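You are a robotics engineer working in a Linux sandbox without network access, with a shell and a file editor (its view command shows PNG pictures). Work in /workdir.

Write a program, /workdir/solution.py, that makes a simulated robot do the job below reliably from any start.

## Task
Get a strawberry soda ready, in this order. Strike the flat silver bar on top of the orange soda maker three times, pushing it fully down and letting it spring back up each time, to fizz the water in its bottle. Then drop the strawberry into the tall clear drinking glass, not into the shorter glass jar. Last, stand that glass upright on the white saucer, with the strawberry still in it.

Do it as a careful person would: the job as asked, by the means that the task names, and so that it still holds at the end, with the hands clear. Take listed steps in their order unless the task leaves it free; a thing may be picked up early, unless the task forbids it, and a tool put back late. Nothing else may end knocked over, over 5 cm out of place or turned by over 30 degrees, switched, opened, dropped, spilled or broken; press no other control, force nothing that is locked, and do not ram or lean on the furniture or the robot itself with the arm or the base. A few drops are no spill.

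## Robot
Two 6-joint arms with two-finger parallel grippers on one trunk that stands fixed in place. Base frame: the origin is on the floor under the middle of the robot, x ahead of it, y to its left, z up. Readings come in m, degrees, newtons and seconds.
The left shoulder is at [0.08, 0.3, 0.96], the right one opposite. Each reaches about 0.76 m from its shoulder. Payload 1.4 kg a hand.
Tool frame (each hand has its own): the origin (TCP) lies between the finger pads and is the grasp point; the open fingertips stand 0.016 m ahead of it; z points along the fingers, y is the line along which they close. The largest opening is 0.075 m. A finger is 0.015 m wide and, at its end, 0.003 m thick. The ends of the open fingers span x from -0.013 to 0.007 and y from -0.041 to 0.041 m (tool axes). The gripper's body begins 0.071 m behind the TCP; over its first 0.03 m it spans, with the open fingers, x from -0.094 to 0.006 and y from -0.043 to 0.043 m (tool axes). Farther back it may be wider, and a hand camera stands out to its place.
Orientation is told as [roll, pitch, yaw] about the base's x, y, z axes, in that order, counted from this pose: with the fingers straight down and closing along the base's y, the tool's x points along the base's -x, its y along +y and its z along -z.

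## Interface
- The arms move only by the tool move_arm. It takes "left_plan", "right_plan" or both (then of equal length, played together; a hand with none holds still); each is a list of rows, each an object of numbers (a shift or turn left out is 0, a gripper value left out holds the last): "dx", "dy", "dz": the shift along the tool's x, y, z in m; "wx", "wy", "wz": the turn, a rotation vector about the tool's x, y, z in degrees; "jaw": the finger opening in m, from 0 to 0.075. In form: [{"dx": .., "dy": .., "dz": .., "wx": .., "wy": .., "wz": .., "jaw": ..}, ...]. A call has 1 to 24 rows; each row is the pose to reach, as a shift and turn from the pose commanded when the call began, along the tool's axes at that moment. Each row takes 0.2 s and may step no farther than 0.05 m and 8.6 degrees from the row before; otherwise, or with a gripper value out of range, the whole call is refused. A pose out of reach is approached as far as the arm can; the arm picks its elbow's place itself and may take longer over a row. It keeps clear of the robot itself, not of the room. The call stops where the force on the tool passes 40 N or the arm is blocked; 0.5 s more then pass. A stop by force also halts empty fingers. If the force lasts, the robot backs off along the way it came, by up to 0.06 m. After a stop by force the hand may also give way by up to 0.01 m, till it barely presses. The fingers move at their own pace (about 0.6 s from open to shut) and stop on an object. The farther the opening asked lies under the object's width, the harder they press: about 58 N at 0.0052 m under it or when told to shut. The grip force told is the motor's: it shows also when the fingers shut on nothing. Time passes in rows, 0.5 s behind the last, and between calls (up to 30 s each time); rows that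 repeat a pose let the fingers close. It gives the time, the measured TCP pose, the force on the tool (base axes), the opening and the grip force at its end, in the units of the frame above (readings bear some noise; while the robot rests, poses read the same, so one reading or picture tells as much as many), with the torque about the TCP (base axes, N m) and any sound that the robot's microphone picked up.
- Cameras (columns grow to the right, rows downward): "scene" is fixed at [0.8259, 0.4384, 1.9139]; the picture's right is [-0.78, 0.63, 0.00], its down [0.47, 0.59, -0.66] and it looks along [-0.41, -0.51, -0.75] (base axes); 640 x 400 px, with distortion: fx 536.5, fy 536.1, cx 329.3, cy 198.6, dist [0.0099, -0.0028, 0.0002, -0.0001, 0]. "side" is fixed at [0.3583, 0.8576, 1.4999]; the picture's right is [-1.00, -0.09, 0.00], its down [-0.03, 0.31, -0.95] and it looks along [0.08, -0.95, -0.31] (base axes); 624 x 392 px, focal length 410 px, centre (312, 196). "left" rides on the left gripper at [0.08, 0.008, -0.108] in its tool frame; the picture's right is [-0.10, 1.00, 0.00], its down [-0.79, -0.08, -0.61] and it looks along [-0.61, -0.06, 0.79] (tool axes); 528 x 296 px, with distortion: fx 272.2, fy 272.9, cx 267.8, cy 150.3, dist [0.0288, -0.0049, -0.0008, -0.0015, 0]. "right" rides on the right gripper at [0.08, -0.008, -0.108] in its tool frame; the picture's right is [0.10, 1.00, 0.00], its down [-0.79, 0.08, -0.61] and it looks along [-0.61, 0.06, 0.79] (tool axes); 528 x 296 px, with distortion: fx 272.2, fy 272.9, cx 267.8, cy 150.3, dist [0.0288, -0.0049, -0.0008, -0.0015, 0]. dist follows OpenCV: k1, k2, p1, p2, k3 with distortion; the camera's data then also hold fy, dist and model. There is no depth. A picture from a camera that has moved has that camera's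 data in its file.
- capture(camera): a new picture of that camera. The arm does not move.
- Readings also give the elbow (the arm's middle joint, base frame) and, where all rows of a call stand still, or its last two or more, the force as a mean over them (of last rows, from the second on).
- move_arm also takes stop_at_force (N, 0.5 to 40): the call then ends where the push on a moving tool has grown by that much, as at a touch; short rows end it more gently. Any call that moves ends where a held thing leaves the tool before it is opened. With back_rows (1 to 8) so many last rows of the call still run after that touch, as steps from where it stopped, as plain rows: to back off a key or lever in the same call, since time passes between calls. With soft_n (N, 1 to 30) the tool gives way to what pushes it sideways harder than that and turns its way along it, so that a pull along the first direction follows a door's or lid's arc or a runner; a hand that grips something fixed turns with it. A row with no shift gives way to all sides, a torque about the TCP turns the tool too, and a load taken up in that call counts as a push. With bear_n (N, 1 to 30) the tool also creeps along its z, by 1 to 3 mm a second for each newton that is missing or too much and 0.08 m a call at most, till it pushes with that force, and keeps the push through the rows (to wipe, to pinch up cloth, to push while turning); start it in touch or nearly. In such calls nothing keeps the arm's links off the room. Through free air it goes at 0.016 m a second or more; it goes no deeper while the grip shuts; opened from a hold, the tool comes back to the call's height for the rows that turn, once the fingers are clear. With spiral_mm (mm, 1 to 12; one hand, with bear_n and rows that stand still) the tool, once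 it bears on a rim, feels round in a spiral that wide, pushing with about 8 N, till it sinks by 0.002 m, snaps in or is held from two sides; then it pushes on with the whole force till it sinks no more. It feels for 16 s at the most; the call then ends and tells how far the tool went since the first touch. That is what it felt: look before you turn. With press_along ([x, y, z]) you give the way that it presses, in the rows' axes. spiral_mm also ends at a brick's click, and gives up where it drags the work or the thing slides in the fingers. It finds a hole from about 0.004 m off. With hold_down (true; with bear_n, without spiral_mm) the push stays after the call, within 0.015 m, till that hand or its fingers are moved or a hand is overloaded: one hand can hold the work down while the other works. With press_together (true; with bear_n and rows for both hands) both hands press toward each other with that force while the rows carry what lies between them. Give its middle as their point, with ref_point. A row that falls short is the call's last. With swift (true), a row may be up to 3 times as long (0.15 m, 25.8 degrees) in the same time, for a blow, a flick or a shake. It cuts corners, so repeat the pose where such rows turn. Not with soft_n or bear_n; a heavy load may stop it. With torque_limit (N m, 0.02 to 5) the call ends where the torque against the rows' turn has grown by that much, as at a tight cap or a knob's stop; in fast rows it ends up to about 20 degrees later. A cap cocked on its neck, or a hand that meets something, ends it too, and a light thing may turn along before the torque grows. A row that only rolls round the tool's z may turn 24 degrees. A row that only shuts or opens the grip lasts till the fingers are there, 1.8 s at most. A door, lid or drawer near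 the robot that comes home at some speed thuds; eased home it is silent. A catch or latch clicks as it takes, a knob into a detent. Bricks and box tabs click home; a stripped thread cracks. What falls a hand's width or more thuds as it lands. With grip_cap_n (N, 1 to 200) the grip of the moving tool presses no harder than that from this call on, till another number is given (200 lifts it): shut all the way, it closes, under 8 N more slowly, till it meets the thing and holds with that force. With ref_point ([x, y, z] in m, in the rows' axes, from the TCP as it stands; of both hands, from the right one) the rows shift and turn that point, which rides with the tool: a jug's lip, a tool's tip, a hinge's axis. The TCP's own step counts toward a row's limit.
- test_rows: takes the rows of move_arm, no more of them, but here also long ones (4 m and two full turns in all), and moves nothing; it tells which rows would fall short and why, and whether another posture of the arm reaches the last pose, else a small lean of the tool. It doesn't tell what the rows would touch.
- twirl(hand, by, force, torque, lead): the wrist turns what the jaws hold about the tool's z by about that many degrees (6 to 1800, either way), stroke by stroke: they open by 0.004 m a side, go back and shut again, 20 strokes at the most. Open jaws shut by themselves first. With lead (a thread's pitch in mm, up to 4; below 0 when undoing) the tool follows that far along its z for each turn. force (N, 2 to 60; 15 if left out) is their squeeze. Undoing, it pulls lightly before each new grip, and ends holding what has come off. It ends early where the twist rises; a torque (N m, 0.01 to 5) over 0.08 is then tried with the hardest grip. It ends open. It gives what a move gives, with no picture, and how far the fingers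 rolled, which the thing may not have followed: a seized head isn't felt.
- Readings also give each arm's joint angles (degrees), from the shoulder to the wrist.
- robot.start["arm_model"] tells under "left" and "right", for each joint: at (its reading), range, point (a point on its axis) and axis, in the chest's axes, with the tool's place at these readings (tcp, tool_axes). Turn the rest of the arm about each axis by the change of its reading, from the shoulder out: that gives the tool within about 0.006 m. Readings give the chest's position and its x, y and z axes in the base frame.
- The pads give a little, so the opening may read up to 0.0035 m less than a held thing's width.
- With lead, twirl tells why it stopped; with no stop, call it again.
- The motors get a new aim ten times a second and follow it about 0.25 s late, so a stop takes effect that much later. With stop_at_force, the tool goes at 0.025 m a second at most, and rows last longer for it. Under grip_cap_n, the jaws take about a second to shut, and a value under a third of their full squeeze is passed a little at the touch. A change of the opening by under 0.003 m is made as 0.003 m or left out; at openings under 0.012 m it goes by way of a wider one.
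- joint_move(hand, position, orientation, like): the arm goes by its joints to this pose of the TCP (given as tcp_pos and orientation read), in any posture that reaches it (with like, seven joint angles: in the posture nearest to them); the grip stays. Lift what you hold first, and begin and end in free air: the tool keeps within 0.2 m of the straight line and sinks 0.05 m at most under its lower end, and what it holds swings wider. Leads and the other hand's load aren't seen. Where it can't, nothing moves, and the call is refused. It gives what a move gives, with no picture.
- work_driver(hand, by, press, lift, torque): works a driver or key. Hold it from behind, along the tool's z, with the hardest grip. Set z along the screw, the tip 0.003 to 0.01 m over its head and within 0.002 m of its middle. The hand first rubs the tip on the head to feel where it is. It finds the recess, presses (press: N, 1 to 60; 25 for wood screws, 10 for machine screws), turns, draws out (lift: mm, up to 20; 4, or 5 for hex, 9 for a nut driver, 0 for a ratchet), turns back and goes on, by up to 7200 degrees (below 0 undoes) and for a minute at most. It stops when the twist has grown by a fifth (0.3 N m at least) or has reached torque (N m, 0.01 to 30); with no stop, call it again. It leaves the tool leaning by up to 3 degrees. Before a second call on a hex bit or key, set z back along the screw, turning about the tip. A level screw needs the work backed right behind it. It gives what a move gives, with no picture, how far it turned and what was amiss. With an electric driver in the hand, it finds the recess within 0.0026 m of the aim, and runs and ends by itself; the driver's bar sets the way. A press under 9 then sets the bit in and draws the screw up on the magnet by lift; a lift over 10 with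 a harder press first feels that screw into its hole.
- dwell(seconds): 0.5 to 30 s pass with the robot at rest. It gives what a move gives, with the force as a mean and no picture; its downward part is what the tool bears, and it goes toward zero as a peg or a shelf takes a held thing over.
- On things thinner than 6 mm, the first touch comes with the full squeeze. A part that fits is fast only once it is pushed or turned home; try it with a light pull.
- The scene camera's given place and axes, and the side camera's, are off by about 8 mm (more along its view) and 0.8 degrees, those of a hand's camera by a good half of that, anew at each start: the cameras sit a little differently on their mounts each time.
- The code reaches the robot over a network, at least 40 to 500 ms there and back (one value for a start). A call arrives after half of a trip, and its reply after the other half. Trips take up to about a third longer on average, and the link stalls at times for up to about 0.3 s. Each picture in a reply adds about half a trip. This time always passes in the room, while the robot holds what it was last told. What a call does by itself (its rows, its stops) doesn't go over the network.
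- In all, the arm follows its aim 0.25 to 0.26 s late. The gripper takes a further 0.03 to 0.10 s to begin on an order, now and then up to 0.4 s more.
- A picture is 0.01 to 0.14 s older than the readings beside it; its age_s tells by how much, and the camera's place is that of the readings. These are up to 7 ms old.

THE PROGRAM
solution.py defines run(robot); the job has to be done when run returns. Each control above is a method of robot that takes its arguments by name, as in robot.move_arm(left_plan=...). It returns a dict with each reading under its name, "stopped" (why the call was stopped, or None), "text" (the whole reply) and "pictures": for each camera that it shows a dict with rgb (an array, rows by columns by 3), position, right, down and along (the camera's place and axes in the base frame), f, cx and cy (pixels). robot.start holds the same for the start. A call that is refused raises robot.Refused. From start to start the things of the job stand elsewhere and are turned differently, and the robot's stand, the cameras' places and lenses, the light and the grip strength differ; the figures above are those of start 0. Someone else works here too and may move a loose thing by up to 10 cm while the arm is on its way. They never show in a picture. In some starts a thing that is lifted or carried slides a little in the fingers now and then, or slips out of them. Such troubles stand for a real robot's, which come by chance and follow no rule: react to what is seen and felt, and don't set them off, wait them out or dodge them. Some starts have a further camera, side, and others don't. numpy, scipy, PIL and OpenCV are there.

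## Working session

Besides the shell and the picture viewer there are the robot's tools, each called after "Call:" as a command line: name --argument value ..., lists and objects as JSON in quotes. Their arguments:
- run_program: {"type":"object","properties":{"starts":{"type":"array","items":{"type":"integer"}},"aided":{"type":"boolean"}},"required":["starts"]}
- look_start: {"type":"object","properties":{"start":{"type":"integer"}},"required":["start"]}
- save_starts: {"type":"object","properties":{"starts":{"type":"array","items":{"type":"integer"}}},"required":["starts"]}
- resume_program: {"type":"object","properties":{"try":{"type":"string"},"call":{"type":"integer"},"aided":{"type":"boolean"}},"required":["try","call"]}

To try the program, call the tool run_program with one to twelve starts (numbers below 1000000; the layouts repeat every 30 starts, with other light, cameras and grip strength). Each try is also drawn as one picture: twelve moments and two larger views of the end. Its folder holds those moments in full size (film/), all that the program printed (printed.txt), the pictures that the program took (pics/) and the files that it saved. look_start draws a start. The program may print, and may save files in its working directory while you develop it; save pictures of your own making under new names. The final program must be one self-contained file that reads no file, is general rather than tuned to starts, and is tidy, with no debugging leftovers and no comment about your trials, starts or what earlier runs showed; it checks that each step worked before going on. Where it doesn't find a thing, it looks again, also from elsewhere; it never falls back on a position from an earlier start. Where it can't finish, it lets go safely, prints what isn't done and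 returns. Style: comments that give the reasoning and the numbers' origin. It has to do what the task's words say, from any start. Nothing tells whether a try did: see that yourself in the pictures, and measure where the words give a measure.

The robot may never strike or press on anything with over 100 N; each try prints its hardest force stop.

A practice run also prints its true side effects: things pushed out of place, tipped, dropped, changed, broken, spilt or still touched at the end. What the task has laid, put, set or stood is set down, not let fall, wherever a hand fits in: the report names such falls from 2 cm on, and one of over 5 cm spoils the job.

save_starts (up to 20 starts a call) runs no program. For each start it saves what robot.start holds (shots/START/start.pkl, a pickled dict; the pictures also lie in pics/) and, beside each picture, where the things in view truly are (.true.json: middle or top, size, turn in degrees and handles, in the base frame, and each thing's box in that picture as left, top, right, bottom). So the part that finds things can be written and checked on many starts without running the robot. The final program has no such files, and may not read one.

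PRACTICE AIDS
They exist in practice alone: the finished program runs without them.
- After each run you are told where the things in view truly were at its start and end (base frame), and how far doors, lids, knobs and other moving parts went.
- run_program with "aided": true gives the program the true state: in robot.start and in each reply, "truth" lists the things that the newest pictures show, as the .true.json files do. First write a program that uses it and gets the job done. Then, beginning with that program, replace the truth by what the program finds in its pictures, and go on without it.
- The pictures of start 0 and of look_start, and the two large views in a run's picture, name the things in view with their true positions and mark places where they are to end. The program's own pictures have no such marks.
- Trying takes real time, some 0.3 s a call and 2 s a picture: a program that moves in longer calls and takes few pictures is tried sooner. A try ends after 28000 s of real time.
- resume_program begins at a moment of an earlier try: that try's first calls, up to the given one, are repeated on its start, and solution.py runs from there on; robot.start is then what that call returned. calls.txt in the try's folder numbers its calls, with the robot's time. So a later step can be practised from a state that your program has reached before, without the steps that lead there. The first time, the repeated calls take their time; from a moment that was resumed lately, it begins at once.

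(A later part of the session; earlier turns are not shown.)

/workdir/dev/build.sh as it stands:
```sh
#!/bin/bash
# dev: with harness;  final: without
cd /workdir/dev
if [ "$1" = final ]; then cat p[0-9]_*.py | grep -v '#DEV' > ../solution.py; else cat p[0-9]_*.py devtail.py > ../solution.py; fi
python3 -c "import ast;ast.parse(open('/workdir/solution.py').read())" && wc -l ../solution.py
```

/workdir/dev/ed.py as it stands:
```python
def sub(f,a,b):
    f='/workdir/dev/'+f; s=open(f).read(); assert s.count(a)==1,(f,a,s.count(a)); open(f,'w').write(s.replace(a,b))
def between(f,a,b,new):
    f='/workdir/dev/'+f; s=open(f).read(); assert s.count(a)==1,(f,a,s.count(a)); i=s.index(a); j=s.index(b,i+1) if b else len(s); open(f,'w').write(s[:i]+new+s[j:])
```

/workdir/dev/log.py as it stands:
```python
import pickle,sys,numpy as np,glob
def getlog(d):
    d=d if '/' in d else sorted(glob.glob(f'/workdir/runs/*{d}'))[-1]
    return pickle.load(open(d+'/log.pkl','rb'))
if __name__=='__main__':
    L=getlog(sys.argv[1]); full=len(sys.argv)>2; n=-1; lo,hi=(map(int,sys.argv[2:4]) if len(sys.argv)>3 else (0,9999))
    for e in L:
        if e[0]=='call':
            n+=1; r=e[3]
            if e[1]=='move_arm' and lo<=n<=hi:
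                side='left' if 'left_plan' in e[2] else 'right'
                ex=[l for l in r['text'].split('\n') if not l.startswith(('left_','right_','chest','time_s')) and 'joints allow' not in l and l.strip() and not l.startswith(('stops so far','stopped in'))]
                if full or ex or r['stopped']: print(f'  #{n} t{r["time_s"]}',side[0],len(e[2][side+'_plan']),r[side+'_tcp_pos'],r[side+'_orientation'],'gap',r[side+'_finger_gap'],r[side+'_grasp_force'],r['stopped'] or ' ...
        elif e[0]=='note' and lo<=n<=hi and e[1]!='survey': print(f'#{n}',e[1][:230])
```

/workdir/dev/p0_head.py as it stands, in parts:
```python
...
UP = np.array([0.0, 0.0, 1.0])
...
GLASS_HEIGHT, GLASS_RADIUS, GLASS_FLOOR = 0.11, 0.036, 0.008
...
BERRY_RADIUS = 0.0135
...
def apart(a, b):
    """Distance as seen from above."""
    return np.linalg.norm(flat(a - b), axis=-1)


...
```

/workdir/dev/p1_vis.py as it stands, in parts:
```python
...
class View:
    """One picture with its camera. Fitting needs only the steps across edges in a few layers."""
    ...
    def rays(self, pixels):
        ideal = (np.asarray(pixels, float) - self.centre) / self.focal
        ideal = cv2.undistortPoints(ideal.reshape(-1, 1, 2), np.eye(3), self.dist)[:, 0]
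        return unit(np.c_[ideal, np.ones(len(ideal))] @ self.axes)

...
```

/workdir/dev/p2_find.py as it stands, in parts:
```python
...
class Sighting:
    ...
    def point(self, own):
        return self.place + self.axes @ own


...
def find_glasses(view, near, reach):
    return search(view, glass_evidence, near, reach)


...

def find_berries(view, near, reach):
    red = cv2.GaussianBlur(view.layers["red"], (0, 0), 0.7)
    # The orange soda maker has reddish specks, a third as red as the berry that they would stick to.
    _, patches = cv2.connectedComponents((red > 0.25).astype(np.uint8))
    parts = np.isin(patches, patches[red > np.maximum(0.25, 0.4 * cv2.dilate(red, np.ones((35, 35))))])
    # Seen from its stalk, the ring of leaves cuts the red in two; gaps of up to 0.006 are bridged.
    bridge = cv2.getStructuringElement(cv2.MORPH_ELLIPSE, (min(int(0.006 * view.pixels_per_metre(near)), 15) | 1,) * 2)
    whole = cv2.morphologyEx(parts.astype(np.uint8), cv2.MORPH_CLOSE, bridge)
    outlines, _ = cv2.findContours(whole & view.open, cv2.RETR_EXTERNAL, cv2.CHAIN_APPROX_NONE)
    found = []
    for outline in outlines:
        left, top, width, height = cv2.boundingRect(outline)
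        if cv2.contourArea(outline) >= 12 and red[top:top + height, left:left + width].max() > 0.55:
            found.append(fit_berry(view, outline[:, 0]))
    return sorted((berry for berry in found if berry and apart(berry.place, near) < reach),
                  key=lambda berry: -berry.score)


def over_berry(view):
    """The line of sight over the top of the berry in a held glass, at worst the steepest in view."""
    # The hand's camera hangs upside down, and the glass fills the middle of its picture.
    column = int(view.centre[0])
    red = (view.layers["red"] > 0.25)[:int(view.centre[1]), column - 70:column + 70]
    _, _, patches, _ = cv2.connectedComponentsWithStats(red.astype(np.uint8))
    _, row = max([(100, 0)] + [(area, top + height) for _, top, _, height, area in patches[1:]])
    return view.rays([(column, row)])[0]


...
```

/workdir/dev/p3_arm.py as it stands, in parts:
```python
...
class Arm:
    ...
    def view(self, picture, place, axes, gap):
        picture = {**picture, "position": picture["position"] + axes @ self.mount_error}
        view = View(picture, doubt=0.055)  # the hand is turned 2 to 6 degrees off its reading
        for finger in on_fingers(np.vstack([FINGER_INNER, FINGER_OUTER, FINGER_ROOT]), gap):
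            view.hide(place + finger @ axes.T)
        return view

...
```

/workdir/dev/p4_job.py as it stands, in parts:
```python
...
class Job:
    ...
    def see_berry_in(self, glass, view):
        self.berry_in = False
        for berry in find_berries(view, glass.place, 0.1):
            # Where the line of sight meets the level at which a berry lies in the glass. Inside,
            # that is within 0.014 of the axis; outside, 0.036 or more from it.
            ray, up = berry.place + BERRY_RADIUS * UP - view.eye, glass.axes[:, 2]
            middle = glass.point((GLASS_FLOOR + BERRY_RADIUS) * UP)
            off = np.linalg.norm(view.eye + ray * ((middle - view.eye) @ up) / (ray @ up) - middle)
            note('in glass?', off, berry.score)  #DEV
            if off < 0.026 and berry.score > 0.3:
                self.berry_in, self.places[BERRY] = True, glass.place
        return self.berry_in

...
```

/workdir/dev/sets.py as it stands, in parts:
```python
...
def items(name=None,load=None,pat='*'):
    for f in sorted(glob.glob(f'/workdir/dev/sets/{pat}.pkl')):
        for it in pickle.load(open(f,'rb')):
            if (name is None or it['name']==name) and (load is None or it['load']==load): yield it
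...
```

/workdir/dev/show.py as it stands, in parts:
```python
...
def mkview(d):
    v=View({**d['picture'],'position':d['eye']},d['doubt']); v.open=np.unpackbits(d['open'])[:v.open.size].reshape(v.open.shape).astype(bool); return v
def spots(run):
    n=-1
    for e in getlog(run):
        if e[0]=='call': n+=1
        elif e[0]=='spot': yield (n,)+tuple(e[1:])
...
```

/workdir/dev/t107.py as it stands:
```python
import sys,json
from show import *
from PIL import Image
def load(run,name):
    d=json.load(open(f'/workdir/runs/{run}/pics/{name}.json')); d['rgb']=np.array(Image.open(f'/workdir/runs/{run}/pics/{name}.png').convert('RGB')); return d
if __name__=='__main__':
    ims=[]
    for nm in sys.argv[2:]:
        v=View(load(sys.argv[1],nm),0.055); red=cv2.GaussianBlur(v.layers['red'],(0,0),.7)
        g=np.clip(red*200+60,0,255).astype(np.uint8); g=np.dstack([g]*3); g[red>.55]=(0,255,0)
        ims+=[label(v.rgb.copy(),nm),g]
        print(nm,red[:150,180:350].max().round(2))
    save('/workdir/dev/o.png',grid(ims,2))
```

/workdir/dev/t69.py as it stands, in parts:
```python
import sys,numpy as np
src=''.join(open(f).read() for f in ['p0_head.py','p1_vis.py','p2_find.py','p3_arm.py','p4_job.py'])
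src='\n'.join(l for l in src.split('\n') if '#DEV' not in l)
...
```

View /workdir/dev/o.png

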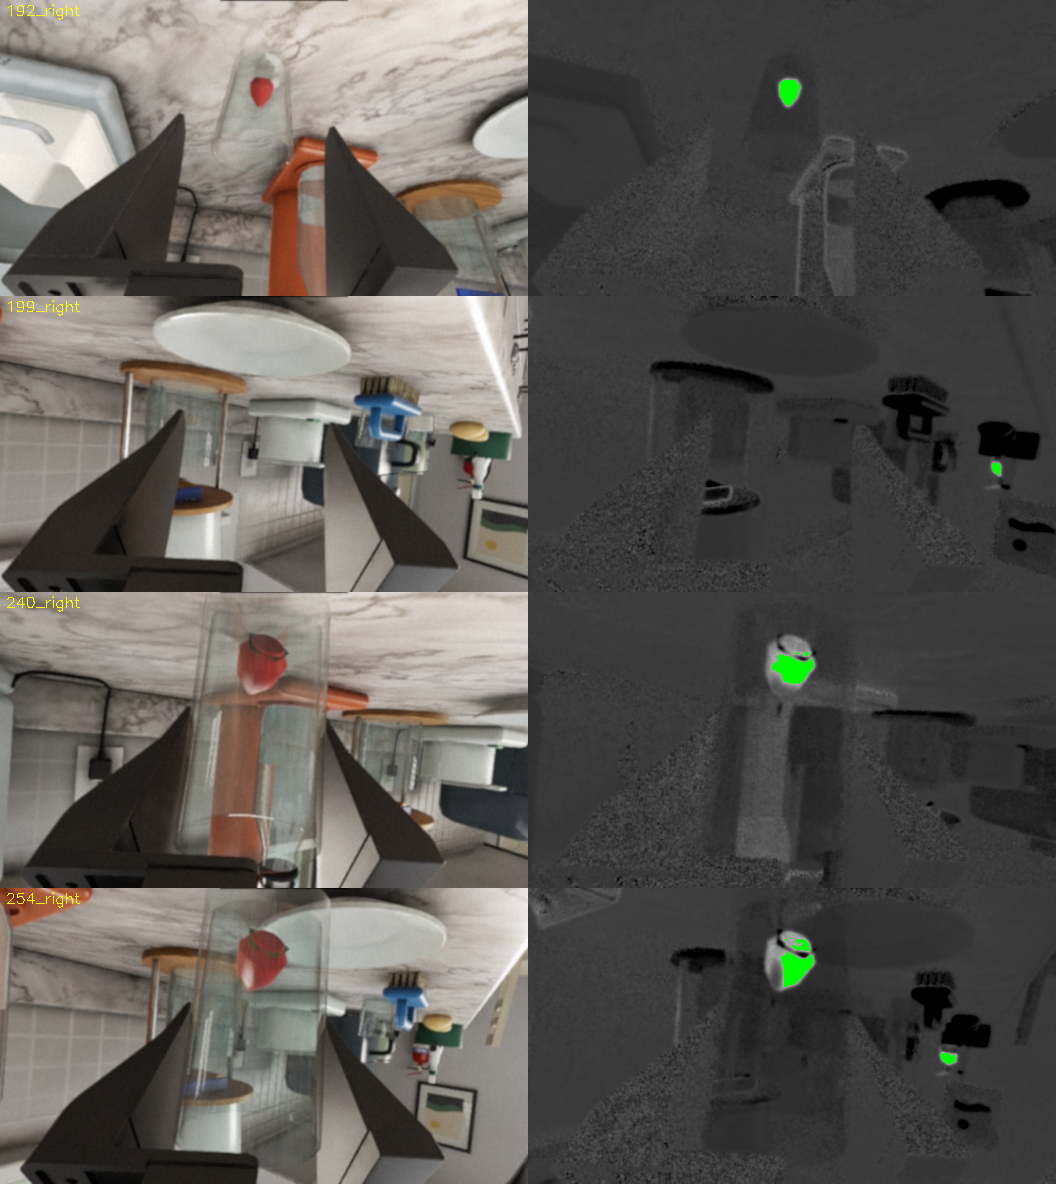

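```bash
cd /workdir/dev; python3 - <<'E'
from ed import *
sub('p2_find.py','''def find_berries(view, near, reach):
    red = cv2.GaussianBlur(view.layers["red"], (0, 0), 0.7)
''','''def find_berries(view, near, reach, redness=1.0):
    red = cv2.GaussianBlur(view.layers["red"], (0, 0), 0.7) / redness
''')
E
cat > t109.py <<'E'
import sys,glob,os,pickle,collections
from show import *
from t107 import load
def test(v,glass,pale):
    out=[]
    for berry in find_berries(v, glass.place, 0.1,pale):
        ray, up = berry.place + BERRY_RADIUS * UP - v.eye, glass.axes[:, 2]
        middle = glass.point((GLASS_FLOOR + BERRY_RADIUS) * UP)
        off = np.linalg.norm(v.eye + ray * ((middle - v.eye) @ up) / (ray @ up) - middle)
        out.append((round(off*1000),round(float(berry.score),2)))
    return out
for nm in ('275_left','277_left','279_left','281_left','283_left','330_left'):
    v=View(load('117_start120',nm),0.055); g=find_glasses(v,np.array([.47,.115,.89]),0.14)[0]
    print(nm,g.place.round(3),round(g.score,2),[test(v,g,p) for p in (1,.65,.4,.3)])
cnt=collections.Counter(); W=[]
for d in sorted(glob.glob('/workdir/runs/*_start*')):
    k=int(d.split('/')[-1][:3])
    if k<45 or not os.path.exists(d+'/log.pkl'): continue
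    try: S=list(spots(d))
    except Exception: continue
    for n,name,dd,found,T in S:
        if name not in('glass','watch') or 'strawberry' not in T or 'water glass' not in T: continue
        c=np.array(T['strawberry']['centre']); g=np.array(T['water glass']['centre']); v=mkview(dd)
        inside=apart(c,g)<0.03 and c[2]<g[2]+.02
        if name=='watch':
            col=int(v.centre[0]); w=v.layers['red'][:int(v.centre[1]),col-70:col+70]
            def row(th):
                _,_,P,_=cv2.connectedComponentsWithStats((w>th).astype(np.uint8))
                return max([(100,0)]+[(a,t+h) for _,t,_,h,a in P[1:]])[1]
            W.append((d.split('/')[-1],n,float(np.percentile(w,99)),[int(row(t)) for t in (.25,.2,.15,.12)])); continue
        if not found or found[0]['score']<0.3: continue
        G=Sighting(**found[0])
        if apart(G.place,g)>0.05: continue
        res=[test(v,G,p) for p in (1,.65,.4,.3)]; ok=tuple(any(o<26 and s>.3 for o,s in r) for r in res)
        cnt[inside,ok]+=1
        if not inside and any(ok): print('FP',d.split('/')[-1],n,(c-g).round(3),res)
print(sorted(cnt.items()))
print(np.percentile([w[2] for w in W],[0,1,5,25,50,100]).round(2)); print(sorted(W,key=lambda w:w[2])[:12])
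for i in (1,2,3): print(i,np.percentile([w[3][i]-w[3][0] for w in W],[0,50,90,95,99,100]))
E
timeout 570 python3 t109.py
```

```text
275_left [0.473 0.116 0.896] 0.39 [[], [(11, 0.77)], [(11, 0.77)], [(11, 0.77), (218, 0.02), (246, 0.0), (367, 0.0)]]
277_left [0.474 0.119 0.895] 0.42 [[], [(10, 0.75)], [(11, 0.76)], [(11, 0.76), (176, 0.02), (290, 0.0)]]
279_left [0.474 0.118 0.895] 0.42 [[], [(10, 0.74)], [(10, 0.76)], [(10, 0.76), (166, 0.03), (269, 0.01)]]
281_left [0.471 0.117 0.897] 0.37 [[], [(11, 0.77)], [(11, 0.78)], [(11, 0.77), (253, 0.0)]]
283_left [0.47  0.115 0.89 ] -0.0 [[], [], [], []]
330_left [0.473 0.115 0.894] 0.38 [[], [], [(13, 0.78)], [(13, 0.78), (261, 0.0)]]
[((np.False_, (False, False, False, False)), 292), ((np.True_, (False, False, False, False)), 56), ((np.True_, (False, False, True, False)), 1), ((np.True_, (False, False, True, True)), 1), ((np.True_, (False, True, True, True)), 6), ((np.True_, (True, False, False, False)), 1), ((np.True_, (True, True, False, False)), 14), ((np.True_, (True, True, True, False)), 17), ((np.True_, (True, True, True, True)), 429)]
[0.   0.24 0.57 0.67 0.72 0.97]
[('108_start66', 141, 0.0033112699165940285, [0, 0, 0, 0]), ('108_start66', 140, 0.006594657897949219, [0, 0, 0, 0]), ('055_start66', 158, 0.011774498969316483, [0, 0, 0, 0]), ('055_start66', 157, 0.013064244762063026, [0, 0, 0, 0]), ('108_start66', 149, 0.060286734253168106, [9, 10, 10, 10]), ('108_start66', 146, 0.0657953992486, [0, 10, 10, 10]), ('095_start38', 145, 0.2398853749036789, [14, 14, 14, 14]), ('095_start38', 146, 0.2432040423154831, [14, 14, 14, 14]), ('095_start38', 148, 0.2567748725414276, [14, 15, 15, 15]), ('095_start38', 149, 0.2582632303237915, [14, 15, 15, 15]), ('055_start66', 165, 0.466054767370224, [17, 18, 18, 18]), ('055_start66',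 163, 0.4771399199962616, [18, 18, 18, 18])]
1 [ 0.    0.    1.    2.    5.85 24.  ]
2 [ 0.    1.    3.    4.   14.55 25.  ]
3 [ 0.  1.  5.  9. 44. 59.]
```

```bash
cd /workdir/dev; python3 - <<'E'
from ed import *
between('p2_find.py','''    red = (view.layers["red"] > 0.25)[:int''','''    return view.rays([(column, row)])[0]''','''    red = view.layers["red"][:int(view.centre[1]), column - 70:column + 70]
    # Where the berry is pale, so is its edge; but orange seen through the glass never passes 0.25.
    _, patches = cv2.connectedComponents((red > np.clip(0.4 * np.percentile(red, 99), 0.15, 0.25)).astype(np.uint8))
    cores = np.bincount(patches[red > 0.25], minlength=1)
    row = np.nonzero(patches == cores.argmax())[0].max() + 1 if cores.max() > 100 else 0
''')
sub('p4_job.py','''        for berry in find_berries(view, glass.place, 0.1):
''','''        # Bright light on the glass may leave the berry in it only a third as red.
        for berry in (berry for redness in (1, 0.6, 0.35) for berry in find_berries(view, glass.place, 0.1, redness)):
''')
E
cat > t110.py <<'E'
import sys,glob,os,pickle,collections
from show import *
def old(view):
    column = int(view.centre[0])
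    red = (view.layers["red"] > 0.25)[:int(view.centre[1]), column - 70:column + 70]
    _, _, patches, _ = cv2.connectedComponentsWithStats(red.astype(np.uint8))
    _, row = max([(100, 0)] + [(area, top + height) for _, top, _, height, area in patches[1:]])
    return view.rays([(column, row)])[0]
D=[]
for d in sorted(glob.glob('/workdir/runs/*_start*')):
    k=int(d.split('/')[-1][:3])
    if k<45 or not os.path.exists(d+'/log.pkl'): continue
    try: S=list(spots(d))
    except Exception: continue
    for n,name,dd,found,T in S:
        if name=='watch': v=mkview(dd); D.append(round(float(np.linalg.norm(old(v)-over_berry(v))*272)))
print(collections.Counter(D))
E
timeout 570 python3 t110.py; grep -n "def see_berry_in" -A16 p4_job.py
```

```text
Counter({0: 595, 1: 18, 2: 3})
404:    def see_berry_in(self, glass, view):
405-        self.berry_in = False
406-        # Bright light on the glass may leave the berry in it only a third as red.
407-        for berry in (berry for redness in (1, 0.6, 0.35) for berry in find_berries(view, glass.place, 0.1, redness)):
408-            # Where the line of sight meets the level at which a berry lies in the glass. Inside,
409-            # that is within 0.014 of the axis; outside, 0.036 or more from it.
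410-            ray, up = berry.place + BERRY_RADIUS * UP - view.eye, glass.axes[:, 2]
411-            middle = glass.point((GLASS_FLOOR + BERRY_RADIUS) * UP)
412-            off = np.linalg.norm(view.eye + ray * ((middle - view.eye) @ up) / (ray @ up) - middle)
413-            note('in glass?', off, berry.score)  #DEV
414-            if off < 0.026 and berry.score > 0.3:
415-                self.berry_in, self.places[BERRY] = True, glass.place
416-        return self.berry_in
417-
418-    def drop_berry(self):
419-        arm = next((arm for arm in self.arms if arm.load), None)
420-        if arm is None:
```

```bash
cd /workdir/dev; ./build.sh
```

```text
1405 ../solution.py
```

Call:
run_program --starts '[112,120,121,122,123,124,125,126,127,128]' --aided true

```text
start 112: the program ran to its end; ended at 322 s after 208 calls; force stops 0; side effects: none; picture: runs/118_start112/film.png
truly, at the start (base frame, m): soda maker lever middle [0.716, 0.02, 1.245], turned to -0.0 degrees (shut 0.0, open 8.0); strawberry middle [0.5, -0.026, 0.905], turned -40.0 degrees; water glass middle [0.388, -0.132, 0.945], turned 135.0 degrees; saucer middle [0.518, 0.106, 0.902], turned -1.0 degrees; scrub brush middle [0.46, 0.44, 0.925], turned 90.0 degrees; utensil drawer middle [0.55, 0.25, 0.748], slid to 0.0 (shut 0.0, open 0.359); spoon drawer middle [0.551, -0.335, 0.748], slid to 0.0 (shut 0.0, open 0.359); yogurt jar middle [0.53, 0.58, 0.933], turned -90.0 degrees; ice bin middle [0.66, -0.344, 0.965], turned -90.0 degrees; ice maker water jug middle [0.659, -0.456, 0.995], turned -90.0 degrees; yogurt maker button middle [0.638, 0.53, 0.934], slid to -0.0 (shut 0.0, open 0.004); filtered water jug middle [0.715, 0.3, 0.964], turned -90.0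 degrees; gravity water filter middle [0.73, 0.3, 0.989], turned -90.0 degrees; berry bowl middle [0.48, -0.7, 0.916], turned 90.0 degrees; wrap drawer middle [0.545, 0.25, 0.518], slid to 0.0 (shut 0.0, open 0.359); ice maker button middle [0.626, -0.46, 1.15], slid to -0.0 (shut 0.0, open 0.004)
truly, at the end (base frame, m): soda maker lever middle [0.716, 0.02, 1.245], turned to -0.0 degrees (shut 0.0, open 8.0); strawberry middle [0.521, 0.102, 0.919], turned 15.0 degrees; water glass middle [0.521, 0.104, 0.95], turned 165.0 degrees; saucer middle [0.518, 0.106, 0.902], turned -1.0 degrees; scrub brush middle [0.46, 0.44, 0.925], turned 90.0 degrees; yogurt jar middle [0.53, 0.58, 0.933], turned -90.0 degrees; ice maker button middle [0.626, -0.46, 1.15], slid to -0.0 (shut 0.0, open 0.004); berry bowl middle [0.48, -0.7, 0.916], turned 90.0 degrees; yogurt maker button middle [0.638, 0.53, 0.934], slid to -0.0 (shut 0.0, open 0.004); ice maker water jug middle [0.659, -0.456, 0.995], turned -90.0 degrees
truly, parts that move: soda maker lever turns from 0 (shut) to 8 (open) degrees: -0 at the start, -0 to 7.3 on the way, -0 at the end; utensil drawer slides from 0 (shut) to 359 (open) mm: 0 at the start, 0 to 0 on the way, 0 at the end; spoon drawer slides from 0 (shut) to 359 (open) mm: 0 at the start, 0 to 0 on the way, 0 at the end; yogurt maker button slides from 0 (shut) to 4 (open) mm: -0 at the start, -0 to -0 on the way, -0 at the end; wrap drawer slides from 0 (shut) to 359 (open) mm: 0 at the start, 0 to 0 on the way, 0 at the end; ice maker button slides from 0 (shut) to 4 (open) mm: -0 at the start, -0 to -0 on the way, -0 at the end; water filter tap turns from 0 (shut) to 90 (open) degrees: -0 at the start, -0 to -0 on the way, -0 at the end; soda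 maker seal slides from 0 (shut) to 8 (open) mm: -0 at the start, -0 to 6.8 on the way, -0 at the end
cpu 57

start 120: the program ran to its end; ended at 142 s after 72 calls; force stops 0; side effects: none; picture: runs/118_start120/film.png
truly, at the start (base frame, m): soda maker lever middle [0.716, -0.08, 1.245], turned to -0.0 degrees (shut 0.0, open 8.0); strawberry middle [0.419, -0.131, 0.905], turned -74.0 degrees; water glass middle [0.503, -0.128, 0.945], turned 41.0 degrees; saucer middle [0.481, 0.111, 0.902], turned -14.0 degrees; scrub brush middle [0.46, 0.34, 0.925], turned 90.0 degrees; yogurt jar middle [0.53, 0.48, 0.933], turned -90.0 degrees; spoon drawer middle [0.551, -0.435, 0.748], slid to 0.0 (shut 0.0, open 0.359); utensil drawer middle [0.55, 0.15, 0.748], slid to 0.0 (shut 0.0, open 0.359); yogurt maker button middle [0.638, 0.43, 0.934], slid to -0.0 (shut 0.0, open 0.004); yogurt starter cup middle [0.5, 0.64, 0.92], turned 90.0 degrees; ice bin middle [0.66, -0.444, 0.965], turned -90.0 degrees; filtered water jug middle [0.715, 0.2, 0.964], turned -90.0 degrees; water filter tap middle [0.68, 0.167, 1.068], turned to -0.0 degrees (shut 0.0, open 90.0); gravity water filter middle [0.73, 0.2, 0.989], turned -90.0 degrees; soda maker bottle middle [0.68, -0.08, 1.012], turned -90.0 degrees
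truly, at the end (base frame, m): soda maker lever middle [0.716, -0.08, 1.245], turned to -0.0 degrees (shut 0.0, open 8.0); strawberry middle [0.419, -0.131, 0.905], turned -74.0 degrees; water glass middle [0.503, -0.128, 0.945], turned 41.0 degrees; saucer middle [0.481, 0.111, 0.902], turned -14.0 degrees; scrub brush middle [0.46, 0.34, 0.925], turned 90.0 degrees; yogurt jar middle [0.53, 0.48, 0.933], turned -90.0 degrees; yogurt starter cup middle [0.5, 0.64, 0.92], turned 90.0 degrees; ice maker button middle [0.626, -0.56, 1.15], slid to -0.0 (shut 0.0, open 0.004); yogurt maker button middle [0.638, 0.43, 0.934], slid to -0.0 (shut 0.0, open 0.004); ice maker water jug middle [0.659, -0.556, 0.995], turned -90.0 degrees; ice bin middle [0.66, -0.444, 0.965], turned -90.0 degrees
truly, parts that move: soda maker lever turns from 0 (shut) to 8 (open) degrees: -0 at the start, -0 to -0 on the way, -0 at the end; spoon drawer slides from 0 (shut) to 359 (open) mm: 0 at the start, 0 to 0 on the way, 0 at the end; utensil drawer slides from 0 (shut) to 359 (open) mm: 0 at the start, 0 to 0 on the way, 0 at the end; yogurt maker button slides from 0 (shut) to 4 (open) mm: -0 at the start, -0 to -0 on the way, -0 at the end; water filter tap turns from 0 (shut) to 90 (open) degrees: -0 at the start, -0 to -0 on the way, -0 at the end; ice maker button slides from 0 (shut) to 4 (open) mm: -0 at the start, -0 to -0 on the way, -0 at the end; soda maker seal slides from 0 (shut) to 8 (open) mm: -0 at the start, -0 to -0 on the way, -0 at the end; yogurt maker lid turns from 0 (shut) to 100 (open) degrees: -0 at the start, -0 to -0 on the way, -0 at the end
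Not done: find the things; strike the bar three times; drop the strawberry into the glass; stand the glass on the saucer (the glass is nowhere to be seen).
cpu 68

start 121: the program ran to its end; ended at 362 s after 231 calls; force stops 0; side effects: none; picture: runs/118_start121/film.png
truly, at the start (base frame, m): soda maker lever middle [0.766, 0.22, 1.245], turned to -0.0 degrees (shut 0.0, open 8.0); strawberry middle [0.416, 0.127, 0.905], turned -113.0 degrees; water glass middle [0.499, 0.105, 0.945], turned -49.0 degrees; saucer middle [0.506, 0.436, 0.902], turned 94.0 degrees; berry bowl middle [0.53, -0.5, 0.916], turned 90.0 degrees; utensil drawer middle [0.6, 0.45, 0.748], slid to 0.0 (shut 0.0, open 0.359); spoon drawer middle [0.601, -0.135, 0.748], slid to 0.0 (shut 0.0, open 0.359); scrub brush middle [0.51, 0.64, 0.925], turned 90.0 degrees; ice maker water jug middle [0.709, -0.256, 0.995], turned -90.0 degrees; soda maker bottle middle [0.73, 0.22, 1.012], turned -90.0 degrees; ice bin middle [0.71, -0.144, 0.965], turned -90.0 degrees
truly, at the end (base frame, m): soda maker lever middle [0.766, 0.22, 1.245], turned to -0.0 degrees (shut 0.0, open 8.0); strawberry middle [0.5, 0.433, 0.92], turned -73.0 degrees; water glass middle [0.51, 0.438, 0.95], turned -6.0 degrees; saucer middle [0.506, 0.436, 0.902], turned 94.0 degrees; berry bowl middle [0.53, -0.5, 0.916], turned 90.0 degrees; scrub brush middle [0.51, 0.64, 0.925], turned 90.0 degrees; ice maker button middle [0.676, -0.26, 1.15], slid to -0.0 (shut 0.0, open 0.004)
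truly, parts that move: soda maker lever turns from 0 (shut) to 8 (open) degrees: -0 at the start, -0 to 7.3 on the way, -0 at the end; utensil drawer slides from 0 (shut) to 359 (open) mm: 0 at the start, 0 to 0 on the way, 0 at the end; spoon drawer slides from 0 (shut) to 359 (open) mm: 0 at the start, 0 to 0 on the way, 0 at the end; soda maker seal slides from 0 (shut) to 8 (open) mm: -0 at the start, -0 to 6.8 on the way, -0 at the end; ice maker button slides from 0 (shut) to 4 (open) mm: -0 at the start, -0 to -0 on the way, -0 at the end; water filter tap turns from 0 (shut) to 90 (open) degrees: -0 at the start, -0 to -0 on the way, -0 at the end; yogurt maker button slides from 0 (shut) to 4 (open) mm: -0 at the start, -0 to -0 on the way, -0 at the end
cpu 53

start 122: the program ran to its end; ended at 397 s after 296 calls; force stops 0; side effects: none; picture: runs/118_start122/film.png
truly, at the start (base frame, m): soda maker lever middle [0.716, -0.08, 1.245], turned to -0.0 degrees (shut 0.0, open 8.0); strawberry middle [0.431, -0.032, 0.905], turned -94.0 degrees; water glass middle [0.508, -0.28, 0.945], turned -27.0 degrees; saucer middle [0.493, 0.149, 0.902], turned 38.0 degrees; scrub brush middle [0.46, 0.34, 0.925], turned 90.0 degrees; yogurt jar middle [0.53, 0.48, 0.933], turned -90.0 degrees; spoon drawer middle [0.551, -0.435, 0.748], slid to 0.0 (shut 0.0, open 0.359); utensil drawer middle [0.55, 0.15, 0.748], slid to 0.0 (shut 0.0, open 0.359); yogurt maker button middle [0.638, 0.43, 0.934], slid to -0.0 (shut 0.0, open 0.004); yogurt starter cup middle [0.5, 0.64, 0.92], turned 90.0 degrees; ice bin middle [0.66, -0.444, 0.965], turned -90.0 degrees; filtered water jug middle [0.715, 0.2, 0.964], turned -90.0 degrees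; water filter tap middle [0.68, 0.167, 1.068], turned to -0.0 degrees (shut 0.0, open 90.0); gravity water filter middle [0.73, 0.2, 0.989], turned -90.0 degrees; soda maker bottle middle [0.68, -0.08, 1.012], turned -90.0 degrees
truly, at the end (base frame, m): soda maker lever middle [0.716, -0.08, 1.245], turned to -0.0 degrees (shut 0.0, open 8.0); strawberry middle [0.5, 0.156, 0.92], turned -78.0 degrees; water glass middle [0.495, 0.152, 0.95], turned 21.0 degrees; saucer middle [0.493, 0.149, 0.902], turned 38.0 degrees; scrub brush middle [0.46, 0.34, 0.925], turned 90.0 degrees; yogurt jar middle [0.53, 0.48, 0.933], turned -90.0 degrees; yogurt starter cup middle [0.5, 0.64, 0.92], turned 90.0 degrees; ice maker button middle [0.626, -0.56, 1.15], slid to -0.0 (shut 0.0, open 0.004); yogurt maker button middle [0.638, 0.43, 0.934], slid to -0.0 (shut 0.0, open 0.004); ice maker water jug middle [0.659, -0.556, 0.995], turned -90.0 degrees; ice bin middle [0.66, -0.444, 0.965], turned -90.0 degrees
truly, parts that move: soda maker lever turns from 0 (shut) to 8 (open) degrees: -0 at the start, -0 to 7.3 on the way, -0 at the end; spoon drawer slides from 0 (shut) to 359 (open) mm: 0 at the start, 0 to 0 on the way, 0 at the end; utensil drawer slides from 0 (shut) to 359 (open) mm: 0 at the start, 0 to 0 on the way, 0 at the end; yogurt maker button slides from 0 (shut) to 4 (open) mm: -0 at the start, -0 to -0 on the way, -0 at the end; water filter tap turns from 0 (shut) to 90 (open) degrees: -0 at the start, -0 to -0 on the way, -0 at the end; ice maker button slides from 0 (shut) to 4 (open) mm: -0 at the start, -0 to -0 on the way, -0 at the end; soda maker seal slides from 0 (shut) to 8 (open) mm: -0 at the start, -0 to 6.8 on the way, -0 at the end
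cpu 60

start 123: the program ran to its end; ended at 241 s after 173 calls; force stops 0; side effects: none; picture: runs/118_start123/film.png
truly, at the start (base frame, m): soda maker lever middle [0.766, 0.17, 1.245], turned to -0.0 degrees (shut 0.0, open 8.0); strawberry middle [0.434, 0.155, 0.905], turned -83.0 degrees; water glass middle [0.574, 0.131, 0.945], turned -166.0 degrees; saucer middle [0.525, 0.315, 0.902], turned 166.0 degrees; berry bowl middle [0.53, -0.55, 0.916], turned 90.0 degrees; utensil drawer middle [0.6, 0.4, 0.748], slid to 0.0 (shut 0.0, open 0.359); spoon drawer middle [0.601, -0.185, 0.748], slid to 0.0 (shut 0.0, open 0.359); scrub brush middle [0.51, 0.59, 0.925], turned 90.0 degrees; ice maker water jug middle [0.709, -0.306, 0.995], turned -90.0 degrees; ice bin middle [0.71, -0.194, 0.965], turned -90.0 degrees
truly, at the end (base frame, m): soda maker lever middle [0.766, 0.17, 1.245], turned to -0.0 degrees (shut 0.0, open 8.0); strawberry middle [0.534, 0.316, 0.919], turned -63.0 degrees; water glass middle [0.529, 0.314, 0.95], turned -150.0 degrees; saucer middle [0.525, 0.315, 0.902], turned 166.0 degrees; scrub brush middle [0.51, 0.59, 0.925], turned 90.0 degrees; berry bowl middle [0.53, -0.55, 0.916], turned 90.0 degrees; ice maker button middle [0.676, -0.31, 1.15], slid to -0.0 (shut 0.0, open 0.004)
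truly, parts that move: soda maker lever turns from 0 (shut) to 8 (open) degrees: -0 at the start, -0 to 7.3 on the way, -0 at the end; utensil drawer slides from 0 (shut) to 359 (open) mm: 0 at the start, 0 to 0 on the way, 0 at the end; spoon drawer slides from 0 (shut) to 359 (open) mm: 0 at the start, 0 to 0 on the way, 0 at the end; soda maker seal slides from 0 (shut) to 8 (open) mm: -0 at the start, -0 to 6.8 on the way, -0 at the end; water filter tap turns from 0 (shut) to 90 (open) degrees: -0 at the start, -0 to -0 on the way, -0 at the end; ice maker button slides from 0 (shut) to 4 (open) mm: -0 at the start, -0 to -0 on the way, -0 at the end; yogurt maker button slides from 0 (shut) to 4 (open) mm: -0 at the start, -0 to -0 on the way, -0 at the end
cpu 52

start 124: the program ran to its end; ended at 333 s after 209 calls; force stops 0; side effects: none; picture: runs/118_start124/film.png
truly, at the start (base frame, m): soda maker lever middle [0.766, 0.17, 1.245], turned to -0.0 degrees (shut 0.0, open 8.0); strawberry middle [0.456, 0.109, 0.905], turned -35.0 degrees; water glass middle [0.45, -0.013, 0.945], turned 76.0 degrees; saucer middle [0.576, 0.384, 0.902], turned 72.0 degrees; berry bowl middle [0.53, -0.55, 0.916], turned 90.0 degrees; utensil drawer middle [0.6, 0.4, 0.748], slid to 0.0 (shut 0.0, open 0.359); spoon drawer middle [0.601, -0.185, 0.748], slid to 0.0 (shut 0.0, open 0.359); scrub brush middle [0.51, 0.59, 0.925], turned 90.0 degrees; ice maker water jug middle [0.709, -0.306, 0.995], turned -90.0 degrees; ice bin middle [0.71, -0.194, 0.965], turned -90.0 degrees
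truly, at the end (base frame, m): soda maker lever middle [0.766, 0.17, 1.245], turned to -0.0 degrees (shut 0.0, open 8.0); strawberry middle [0.584, 0.376, 0.919], turned 1.0 degrees; water glass middle [0.58, 0.381, 0.95], turned 119.0 degrees; saucer middle [0.576, 0.384, 0.902], turned 72.0 degrees; berry bowl middle [0.53, -0.55, 0.916], turned 90.0 degrees; scrub brush middle [0.51, 0.59, 0.925], turned 90.0 degrees; ice maker button middle [0.676, -0.31, 1.15], slid to -0.0 (shut 0.0, open 0.004)
truly, parts that move: soda maker lever turns from 0 (shut) to 8 (open) degrees: -0 at the start, -0 to 7.3 on the way, -0 at the end; utensil drawer slides from 0 (shut) to 359 (open) mm: 0 at the start, 0 to 0 on the way, 0 at the end; spoon drawer slides from 0 (shut) to 359 (open) mm: 0 at the start, 0 to 0 on the way, 0 at the end; soda maker seal slides from 0 (shut) to 8 (open) mm: -0 at the start, -0 to 6.8 on the way, -0 at the end; ice maker button slides from 0 (shut) to 4 (open) mm: -0 at the start, -0 to -0 on the way, -0 at the end; water filter tap turns from 0 (shut) to 90 (open) degrees: -0 at the start, -0 to -0 on the way, -0 at the end; yogurt maker button slides from 0 (shut) to 4 (open) mm: -0 at the start, -0 to -0 on the way, -0 at the end
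cpu 50

start 125: the program ran to its end; ended at 261 s after 178 calls; force stops 0; side effects: none; picture: runs/118_start125/film.png
truly, at the start (base frame, m): soda maker lever middle [0.716, -0.08, 1.245], turned to -0.0 degrees (shut 0.0, open 8.0); strawberry middle [0.474, -0.112, 0.905], turned -156.0 degrees; water glass middle [0.518, -0.277, 0.945], turned -94.0 degrees; saucer middle [0.462, 0.141, 0.902], turned 164.0 degrees; scrub brush middle [0.46, 0.34, 0.925], turned 90.0 degrees; yogurt jar middle [0.53, 0.48, 0.933], turned -90.0 degrees; spoon drawer middle [0.551, -0.435, 0.748], slid to 0.0 (shut 0.0, open 0.359); utensil drawer middle [0.55, 0.15, 0.748], slid to 0.0 (shut 0.0, open 0.359); yogurt maker button middle [0.638, 0.43, 0.934], slid to -0.0 (shut 0.0, open 0.004); yogurt starter cup middle [0.5, 0.64, 0.92], turned 90.0 degrees; ice bin middle [0.66, -0.444, 0.965], turned -90.0 degrees; filtered water jug middle [0.715, 0.2, 0.964], turned -90.0 degrees; water filter tap middle [0.68, 0.167, 1.068], turned to -0.0 degrees (shut 0.0, open 90.0); gravity water filter middle [0.73, 0.2, 0.989], turned -90.0 degrees; soda maker bottle middle [0.68, -0.08, 1.012], turned -90.0 degrees
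truly, at the end (base frame, m): soda maker lever middle [0.716, -0.08, 1.245], turned to -0.0 degrees (shut 0.0, open 8.0); strawberry middle [0.473, 0.156, 0.92], turned -92.0 degrees; water glass middle [0.463, 0.146, 0.95], turned -49.0 degrees; saucer middle [0.462, 0.141, 0.902], turned 164.0 degrees; scrub brush middle [0.46, 0.34, 0.925], turned 90.0 degrees; yogurt jar middle [0.53, 0.48, 0.933], turned -90.0 degrees; yogurt starter cup middle [0.5, 0.64, 0.92], turned 90.0 degrees; ice maker button middle [0.626, -0.56, 1.15], slid to -0.0 (shut 0.0, open 0.004); yogurt maker button middle [0.638, 0.43, 0.934], slid to -0.0 (shut 0.0, open 0.004); ice maker water jug middle [0.659, -0.556, 0.995], turned -90.0 degrees; ice bin middle [0.66, -0.444, 0.965], turned -90.0 degrees
truly, parts that move: soda maker lever turns from 0 (shut) to 8 (open) degrees: -0 at the start, -0 to 7.3 on the way, -0 at the end; spoon drawer slides from 0 (shut) to 359 (open) mm: 0 at the start, 0 to 0 on the way, 0 at the end; utensil drawer slides from 0 (shut) to 359 (open) mm: 0 at the start, 0 to 0 on the way, 0 at the end; yogurt maker button slides from 0 (shut) to 4 (open) mm: -0 at the start, -0 to -0 on the way, -0 at the end; water filter tap turns from 0 (shut) to 90 (open) degrees: -0 at the start, -0 to -0 on the way, -0 at the end; ice maker button slides from 0 (shut) to 4 (open) mm: -0 at the start, -0 to -0 on the way, -0 at the end; soda maker seal slides from 0 (shut) to 8 (open) mm: -0 at the start, -0 to 6.8 on the way, -0 at the end
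cpu 56

start 126: the program ran to its end; ended at 281 s after 226 calls; force stops 0; side effects: none; picture: runs/118_start126/film.png
truly, at the start (base frame, m): soda maker lever middle [0.766, 0.22, 1.245], turned to -0.0 degrees (shut 0.0, open 8.0); strawberry middle [0.459, 0.263, 0.905], turned 101.0 degrees; water glass middle [0.55, 0.098, 0.945], turned -168.0 degrees; saucer middle [0.492, 0.396, 0.902], turned -27.0 degrees; berry bowl middle [0.53, -0.5, 0.916], turned 90.0 degrees; spoon drawer middle [0.601, -0.135, 0.748], slid to 0.0 (shut 0.0, open 0.359); utensil drawer middle [0.6, 0.45, 0.748], slid to 0.0 (shut 0.0, open 0.359); scrub brush middle [0.51, 0.64, 0.925], turned 90.0 degrees; ice maker water jug middle [0.709, -0.256, 0.995], turned -90.0 degrees; soda maker bottle middle [0.73, 0.22, 1.012], turned -90.0 degrees; ice bin middle [0.71, -0.144, 0.965], turned -90.0 degrees
truly, at the end (base frame, m): soda maker lever middle [0.766, 0.22, 1.245], turned to -0.0 degrees (shut 0.0, open 8.0); strawberry middle [0.506, 0.408, 0.921], turned 123.0 degrees; water glass middle [0.493, 0.403, 0.95], turned -135.0 degrees; saucer middle [0.492, 0.396, 0.902], turned -27.0 degrees; berry bowl middle [0.53, -0.5, 0.916], turned 90.0 degrees; scrub brush middle [0.51, 0.64, 0.925], turned 90.0 degrees
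truly, parts that move: soda maker lever turns from 0 (shut) to 8 (open) degrees: -0 at the start, -0 to 1.8 on the way, -0 at the end; spoon drawer slides from 0 (shut) to 359 (open) mm: 0 at the start, 0 to 0 on the way, 0 at the end; utensil drawer slides from 0 (shut) to 359 (open) mm: 0 at the start, 0 to 0 on the way, 0 at the end; soda maker seal slides from 0 (shut) to 8 (open) mm: -0 at the start, -0 to 1.7 on the way, -0 at the end; ice maker button slides from 0 (shut) to 4 (open) mm: -0 at the start, -0 to -0 on the way, -0 at the end; water filter tap turns from 0 (shut) to 90 (open) degrees: -0 at the start, -0 to -0 on the way, -0 at the end; yogurt maker button slides from 0 (shut) to 4 (open) mm: -0 at the start, -0 to -0 on the way, -0 at the end
cpu 56

start 127: the program ran to its end; ended at 251 s after 194 calls; force stops 0; side effects: none; picture: runs/118_start127/film.png
truly, at the start (base frame, m): soda maker lever middle [0.766, 0.17, 1.245], turned to -0.0 degrees (shut 0.0, open 8.0); strawberry middle [0.572, 0.279, 0.905], turned 113.0 degrees; water glass middle [0.566, 0.147, 0.945], turned -78.0 degrees; saucer middle [0.476, 0.397, 0.902], turned 8.0 degrees; berry bowl middle [0.53, -0.55, 0.916], turned 90.0 degrees; utensil drawer middle [0.6, 0.4, 0.748], slid to 0.0 (shut 0.0, open 0.359); spoon drawer middle [0.601, -0.185, 0.748], slid to 0.0 (shut 0.0, open 0.359); scrub brush middle [0.51, 0.59, 0.925], turned 90.0 degrees; ice maker water jug middle [0.709, -0.306, 0.995], turned -90.0 degrees; ice bin middle [0.71, -0.194, 0.965], turned -90.0 degrees
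truly, at the end (base frame, m): soda maker lever middle [0.766, 0.17, 1.245], turned to -0.0 degrees (shut 0.0, open 8.0); strawberry middle [0.484, 0.4, 0.919], turned 127.0 degrees; water glass middle [0.478, 0.398, 0.95], turned -51.0 degrees; saucer middle [0.476, 0.397, 0.902], turned 8.0 degrees; scrub brush middle [0.51, 0.59, 0.925], turned 90.0 degrees; berry bowl middle [0.53, -0.55, 0.916], turned 90.0 degrees; ice maker button middle [0.676, -0.31, 1.15], slid to -0.0 (shut 0.0, open 0.004)
truly, parts that move: soda maker lever turns from 0 (shut) to 8 (open) degrees: -0 at the start, -0 to 7.3 on the way, -0 at the end; utensil drawer slides from 0 (shut) to 359 (open) mm: 0 at the start, 0 to 0 on the way, 0 at the end; spoon drawer slides from 0 (shut) to 359 (open) mm: 0 at the start, 0 to 0 on the way, 0 at the end; soda maker seal slides from 0 (shut) to 8 (open) mm: -0 at the start, -0 to 6.8 on the way, -0 at the end; ice maker button slides from 0 (shut) to 4 (open) mm: -0 at the start, -0 to -0 on the way, -0 at the end; water filter tap turns from 0 (shut) to 90 (open) degrees: -0 at the start, -0 to -0 on the way, -0 at the end; yogurt maker button slides from 0 (shut) to 4 (open) mm: -0 at the start, -0 to -0 on the way, -0 at the end; wrap drawer slides from 0 (shut) to 359 (open) mm: 0 at the start, 0 to 0 on the way, 0 at the end
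cpu 50

start 128: the program ran to its end; ended at 299 s after 194 calls; force stops 0; side effects: none; picture: runs/118_start128/film.png
truly, at the start (base frame, m): soda maker lever middle [0.766, 0.17, 1.245], turned to -0.0 degrees (shut 0.0, open 8.0); strawberry middle [0.449, 0.058, 0.905], turned 106.0 degrees; water glass middle [0.548, -0.074, 0.945], turned -32.0 degrees; saucer middle [0.564, 0.209, 0.902], turned 97.0 degrees; berry bowl middle [0.53, -0.55, 0.916], turned 90.0 degrees; utensil drawer middle [0.6, 0.4, 0.748], slid to 0.0 (shut 0.0, open 0.359); spoon drawer middle [0.601, -0.185, 0.748], slid to 0.0 (shut 0.0, open 0.359); scrub brush middle [0.51, 0.59, 0.925], turned 90.0 degrees; ice maker water jug middle [0.709, -0.306, 0.995], turned -90.0 degrees; ice bin middle [0.71, -0.194, 0.965], turned -90.0 degrees
truly, at the end (base frame, m): soda maker lever middle [0.766, 0.17, 1.245], turned to -0.0 degrees (shut 0.0, open 8.0); strawberry middle [0.557, 0.212, 0.915], turned 73.0 degrees; water glass middle [0.567, 0.209, 0.95], turned -6.0 degrees; saucer middle [0.564, 0.209, 0.902], turned 97.0 degrees; berry bowl middle [0.53, -0.55, 0.916], turned 90.0 degrees; scrub brush middle [0.51, 0.59, 0.925], turned 90.0 degrees; ice maker button middle [0.676, -0.31, 1.15], slid to -0.0 (shut 0.0, open 0.004)
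truly, parts that move: soda maker lever turns from 0 (shut) to 8 (open) degrees: -0 at the start, -0 to 7.3 on the way, -0 at the end; utensil drawer slides from 0 (shut) to 359 (open) mm: 0 at the start, 0 to 0 on the way, 0 at the end; spoon drawer slides from 0 (shut) to 359 (open) mm: 0 at the start, 0 to 0 on the way, 0 at the end; soda maker seal slides from 0 (shut) to 8 (open) mm: -0 at the start, -0 to 6.8 on the way, -0 at the end; ice maker button slides from 0 (shut) to 4 (open) mm: -0 at the start, -0 to -0 on the way, -0 at the end; water filter tap turns from 0 (shut) to 90 (open) degrees: -0 at the start, -0 to -0 on the way, -0 at the end
cpu 48
```

```bash
cd /workdir/dev; python3 log.py 118_start120 | grep -v '^  #' | cut -c1-330; python3 summ.py 118 | sed 's/#[0-9]* strawberry gap[^;]*; //g' | cut -c1-400
```

```text
#26 leads {glass: [[0.6989, 0.2138, 0.89], [0.5199, -0.4598, 0.89], [0.5382, 0.4773, 0.89]], soda maker: [[0.7229, -0.0856, 0.89]], saucer: [[0.4754, 0.1052, 0.89], [0.6981, 0.4441, 0.89], [0.6056, 0.232, 0.89]], strawberry: [[0.4206,
#30 soda maker [[[0.7380, -0.0650, 0.8840], 0.7300, 1.0000]] true [0.716, -0.08, 1.245]
#34 saucer [[[0.4740, 0.1140, 0.8820], 0.7300, 1.0000], [[0.4730, 0.1150, 0.8820], 0.7300, 1.0000]] true [0.481, 0.111, 0.902]
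#38 strawberry [[[0.4180, -0.1240, 0.8860], 0.7900, 1.0000]] true [0.419, -0.131, 0.905]
#40 glass [[[0.6170, -0.5820, 0.9060], 0.0500, 0.4700], [[0.6090, -0.5240, 0.9240], 0.2100, 1.0000]] true [0.503, -0.128, 0.945]
#44 glass [[[0.4890, 0.4320, 0.8950], 0.2000, 0.9400]] true [0.503, -0.128, 0.945]
#62 leads {glass: [[0.5429, 0.4819, 0.89], [0.2886, -0.3098, 0.89]]}
#66 glass [[[0.5420, 0.4720, 0.8620], 0.3700, 1.0000], [[0.5410, 0.4720, 0.8630], 0.3700, 1.0000]] true [0.503, -0.128, 0.945]
#70 glass [[[0.2880, -0.3100, 0.8870], 0.0000, 0.0600], [[0.3020, -0.4040, 0.8920], 0.0200, 0.1000]] true [0.503, -0.128, 0.945]
118_start112 208 calls; lever 7.3 7.3 7.3 7.3 7.3 7.3 | final [3, -2, 48] nudged [] 
    #170 glass gap 0.0672; #206 on saucer? 0.0026 cpu 57
118_start120 72 calls; lever  | final [22, -239, 43] nudged [] 
     Not done: find the things; strike the bar three times; drop the strawberry into the glass; stand the glass on the saucer (the glass is nowhere to be seen). cpu 68
118_start121 231 calls; lever 7.3 7.3 7.3 7.3 7.3 7.3 | final [2, 1, 48] nudged [] 
    #130 strawberry gap 0.0293 0. cpu 53
118_start122 296 calls; lever 7.3 7.3 7.3 7.3 7.3 7.3 | final [2, 3, 48] nudged [(210, [-12, 0, 0]), (222, [-8, 0, 1])] 
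    #75 SETBACK the strawberry isn't where it was; #136 strawberry gap 0.0 cpu 60
118_start123 173 calls; lever 7.2 7.3 7.3 7.3 7.3 7.3 | final [4, -1, 48] nudged [] 
    #144 glass gap 0.0659; #171 on saucer? 0.0049 cpu 52
118_start124 209 calls; lever 7.3 7.3 7.3 7.3 7.3 7.3 | final [2, -3, 49] nudged [(42, [27, -2, 0])] 
    #171 glass gap 0.0634; #207 on saucer? 0.0080 cpu 50
118_start125 178 calls; lever 7.3 7.3 7.3 2.1 7.3 2.1 | final [-1, 4, 48] nudged [] 
    #55 STOP the arm was blocked (hand on something outside); #58 STOP the arm was blocked (hand on something outside); #69 SETBACK the strawberry isn't where it was; #140 glass gap 0.0676; #176 on saucer? 0.0060 cpu 56
118_start126 226 calls; lever 1.8 1.5 1.8 | final [1, 7, 48] nudged [] 
    #50 STOP the arm was blocked (hand on something outside); #52 STOP the arm was blocked (hand on something outside); #54 STOP the arm was blocked (hand on something outside); #66 SETBACK the strawberry isn't where it was; #120 strawberry ga cpu 56
118_start127 194 calls; lever 7.3 7.3 7.3 7.3 7.2 7.3 | final [0, 1, 48] nudged [] 
    #161 glass gap 0.0644; #192 on cpu 50
118_start128 194 calls; lever 7.3 7.3 7.3 7.3 7.3 | final [3, 0, 48] nudged [] 
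    #159 glass gap 0.0677; #192 on saucer? 0.0035 cpu 48
```

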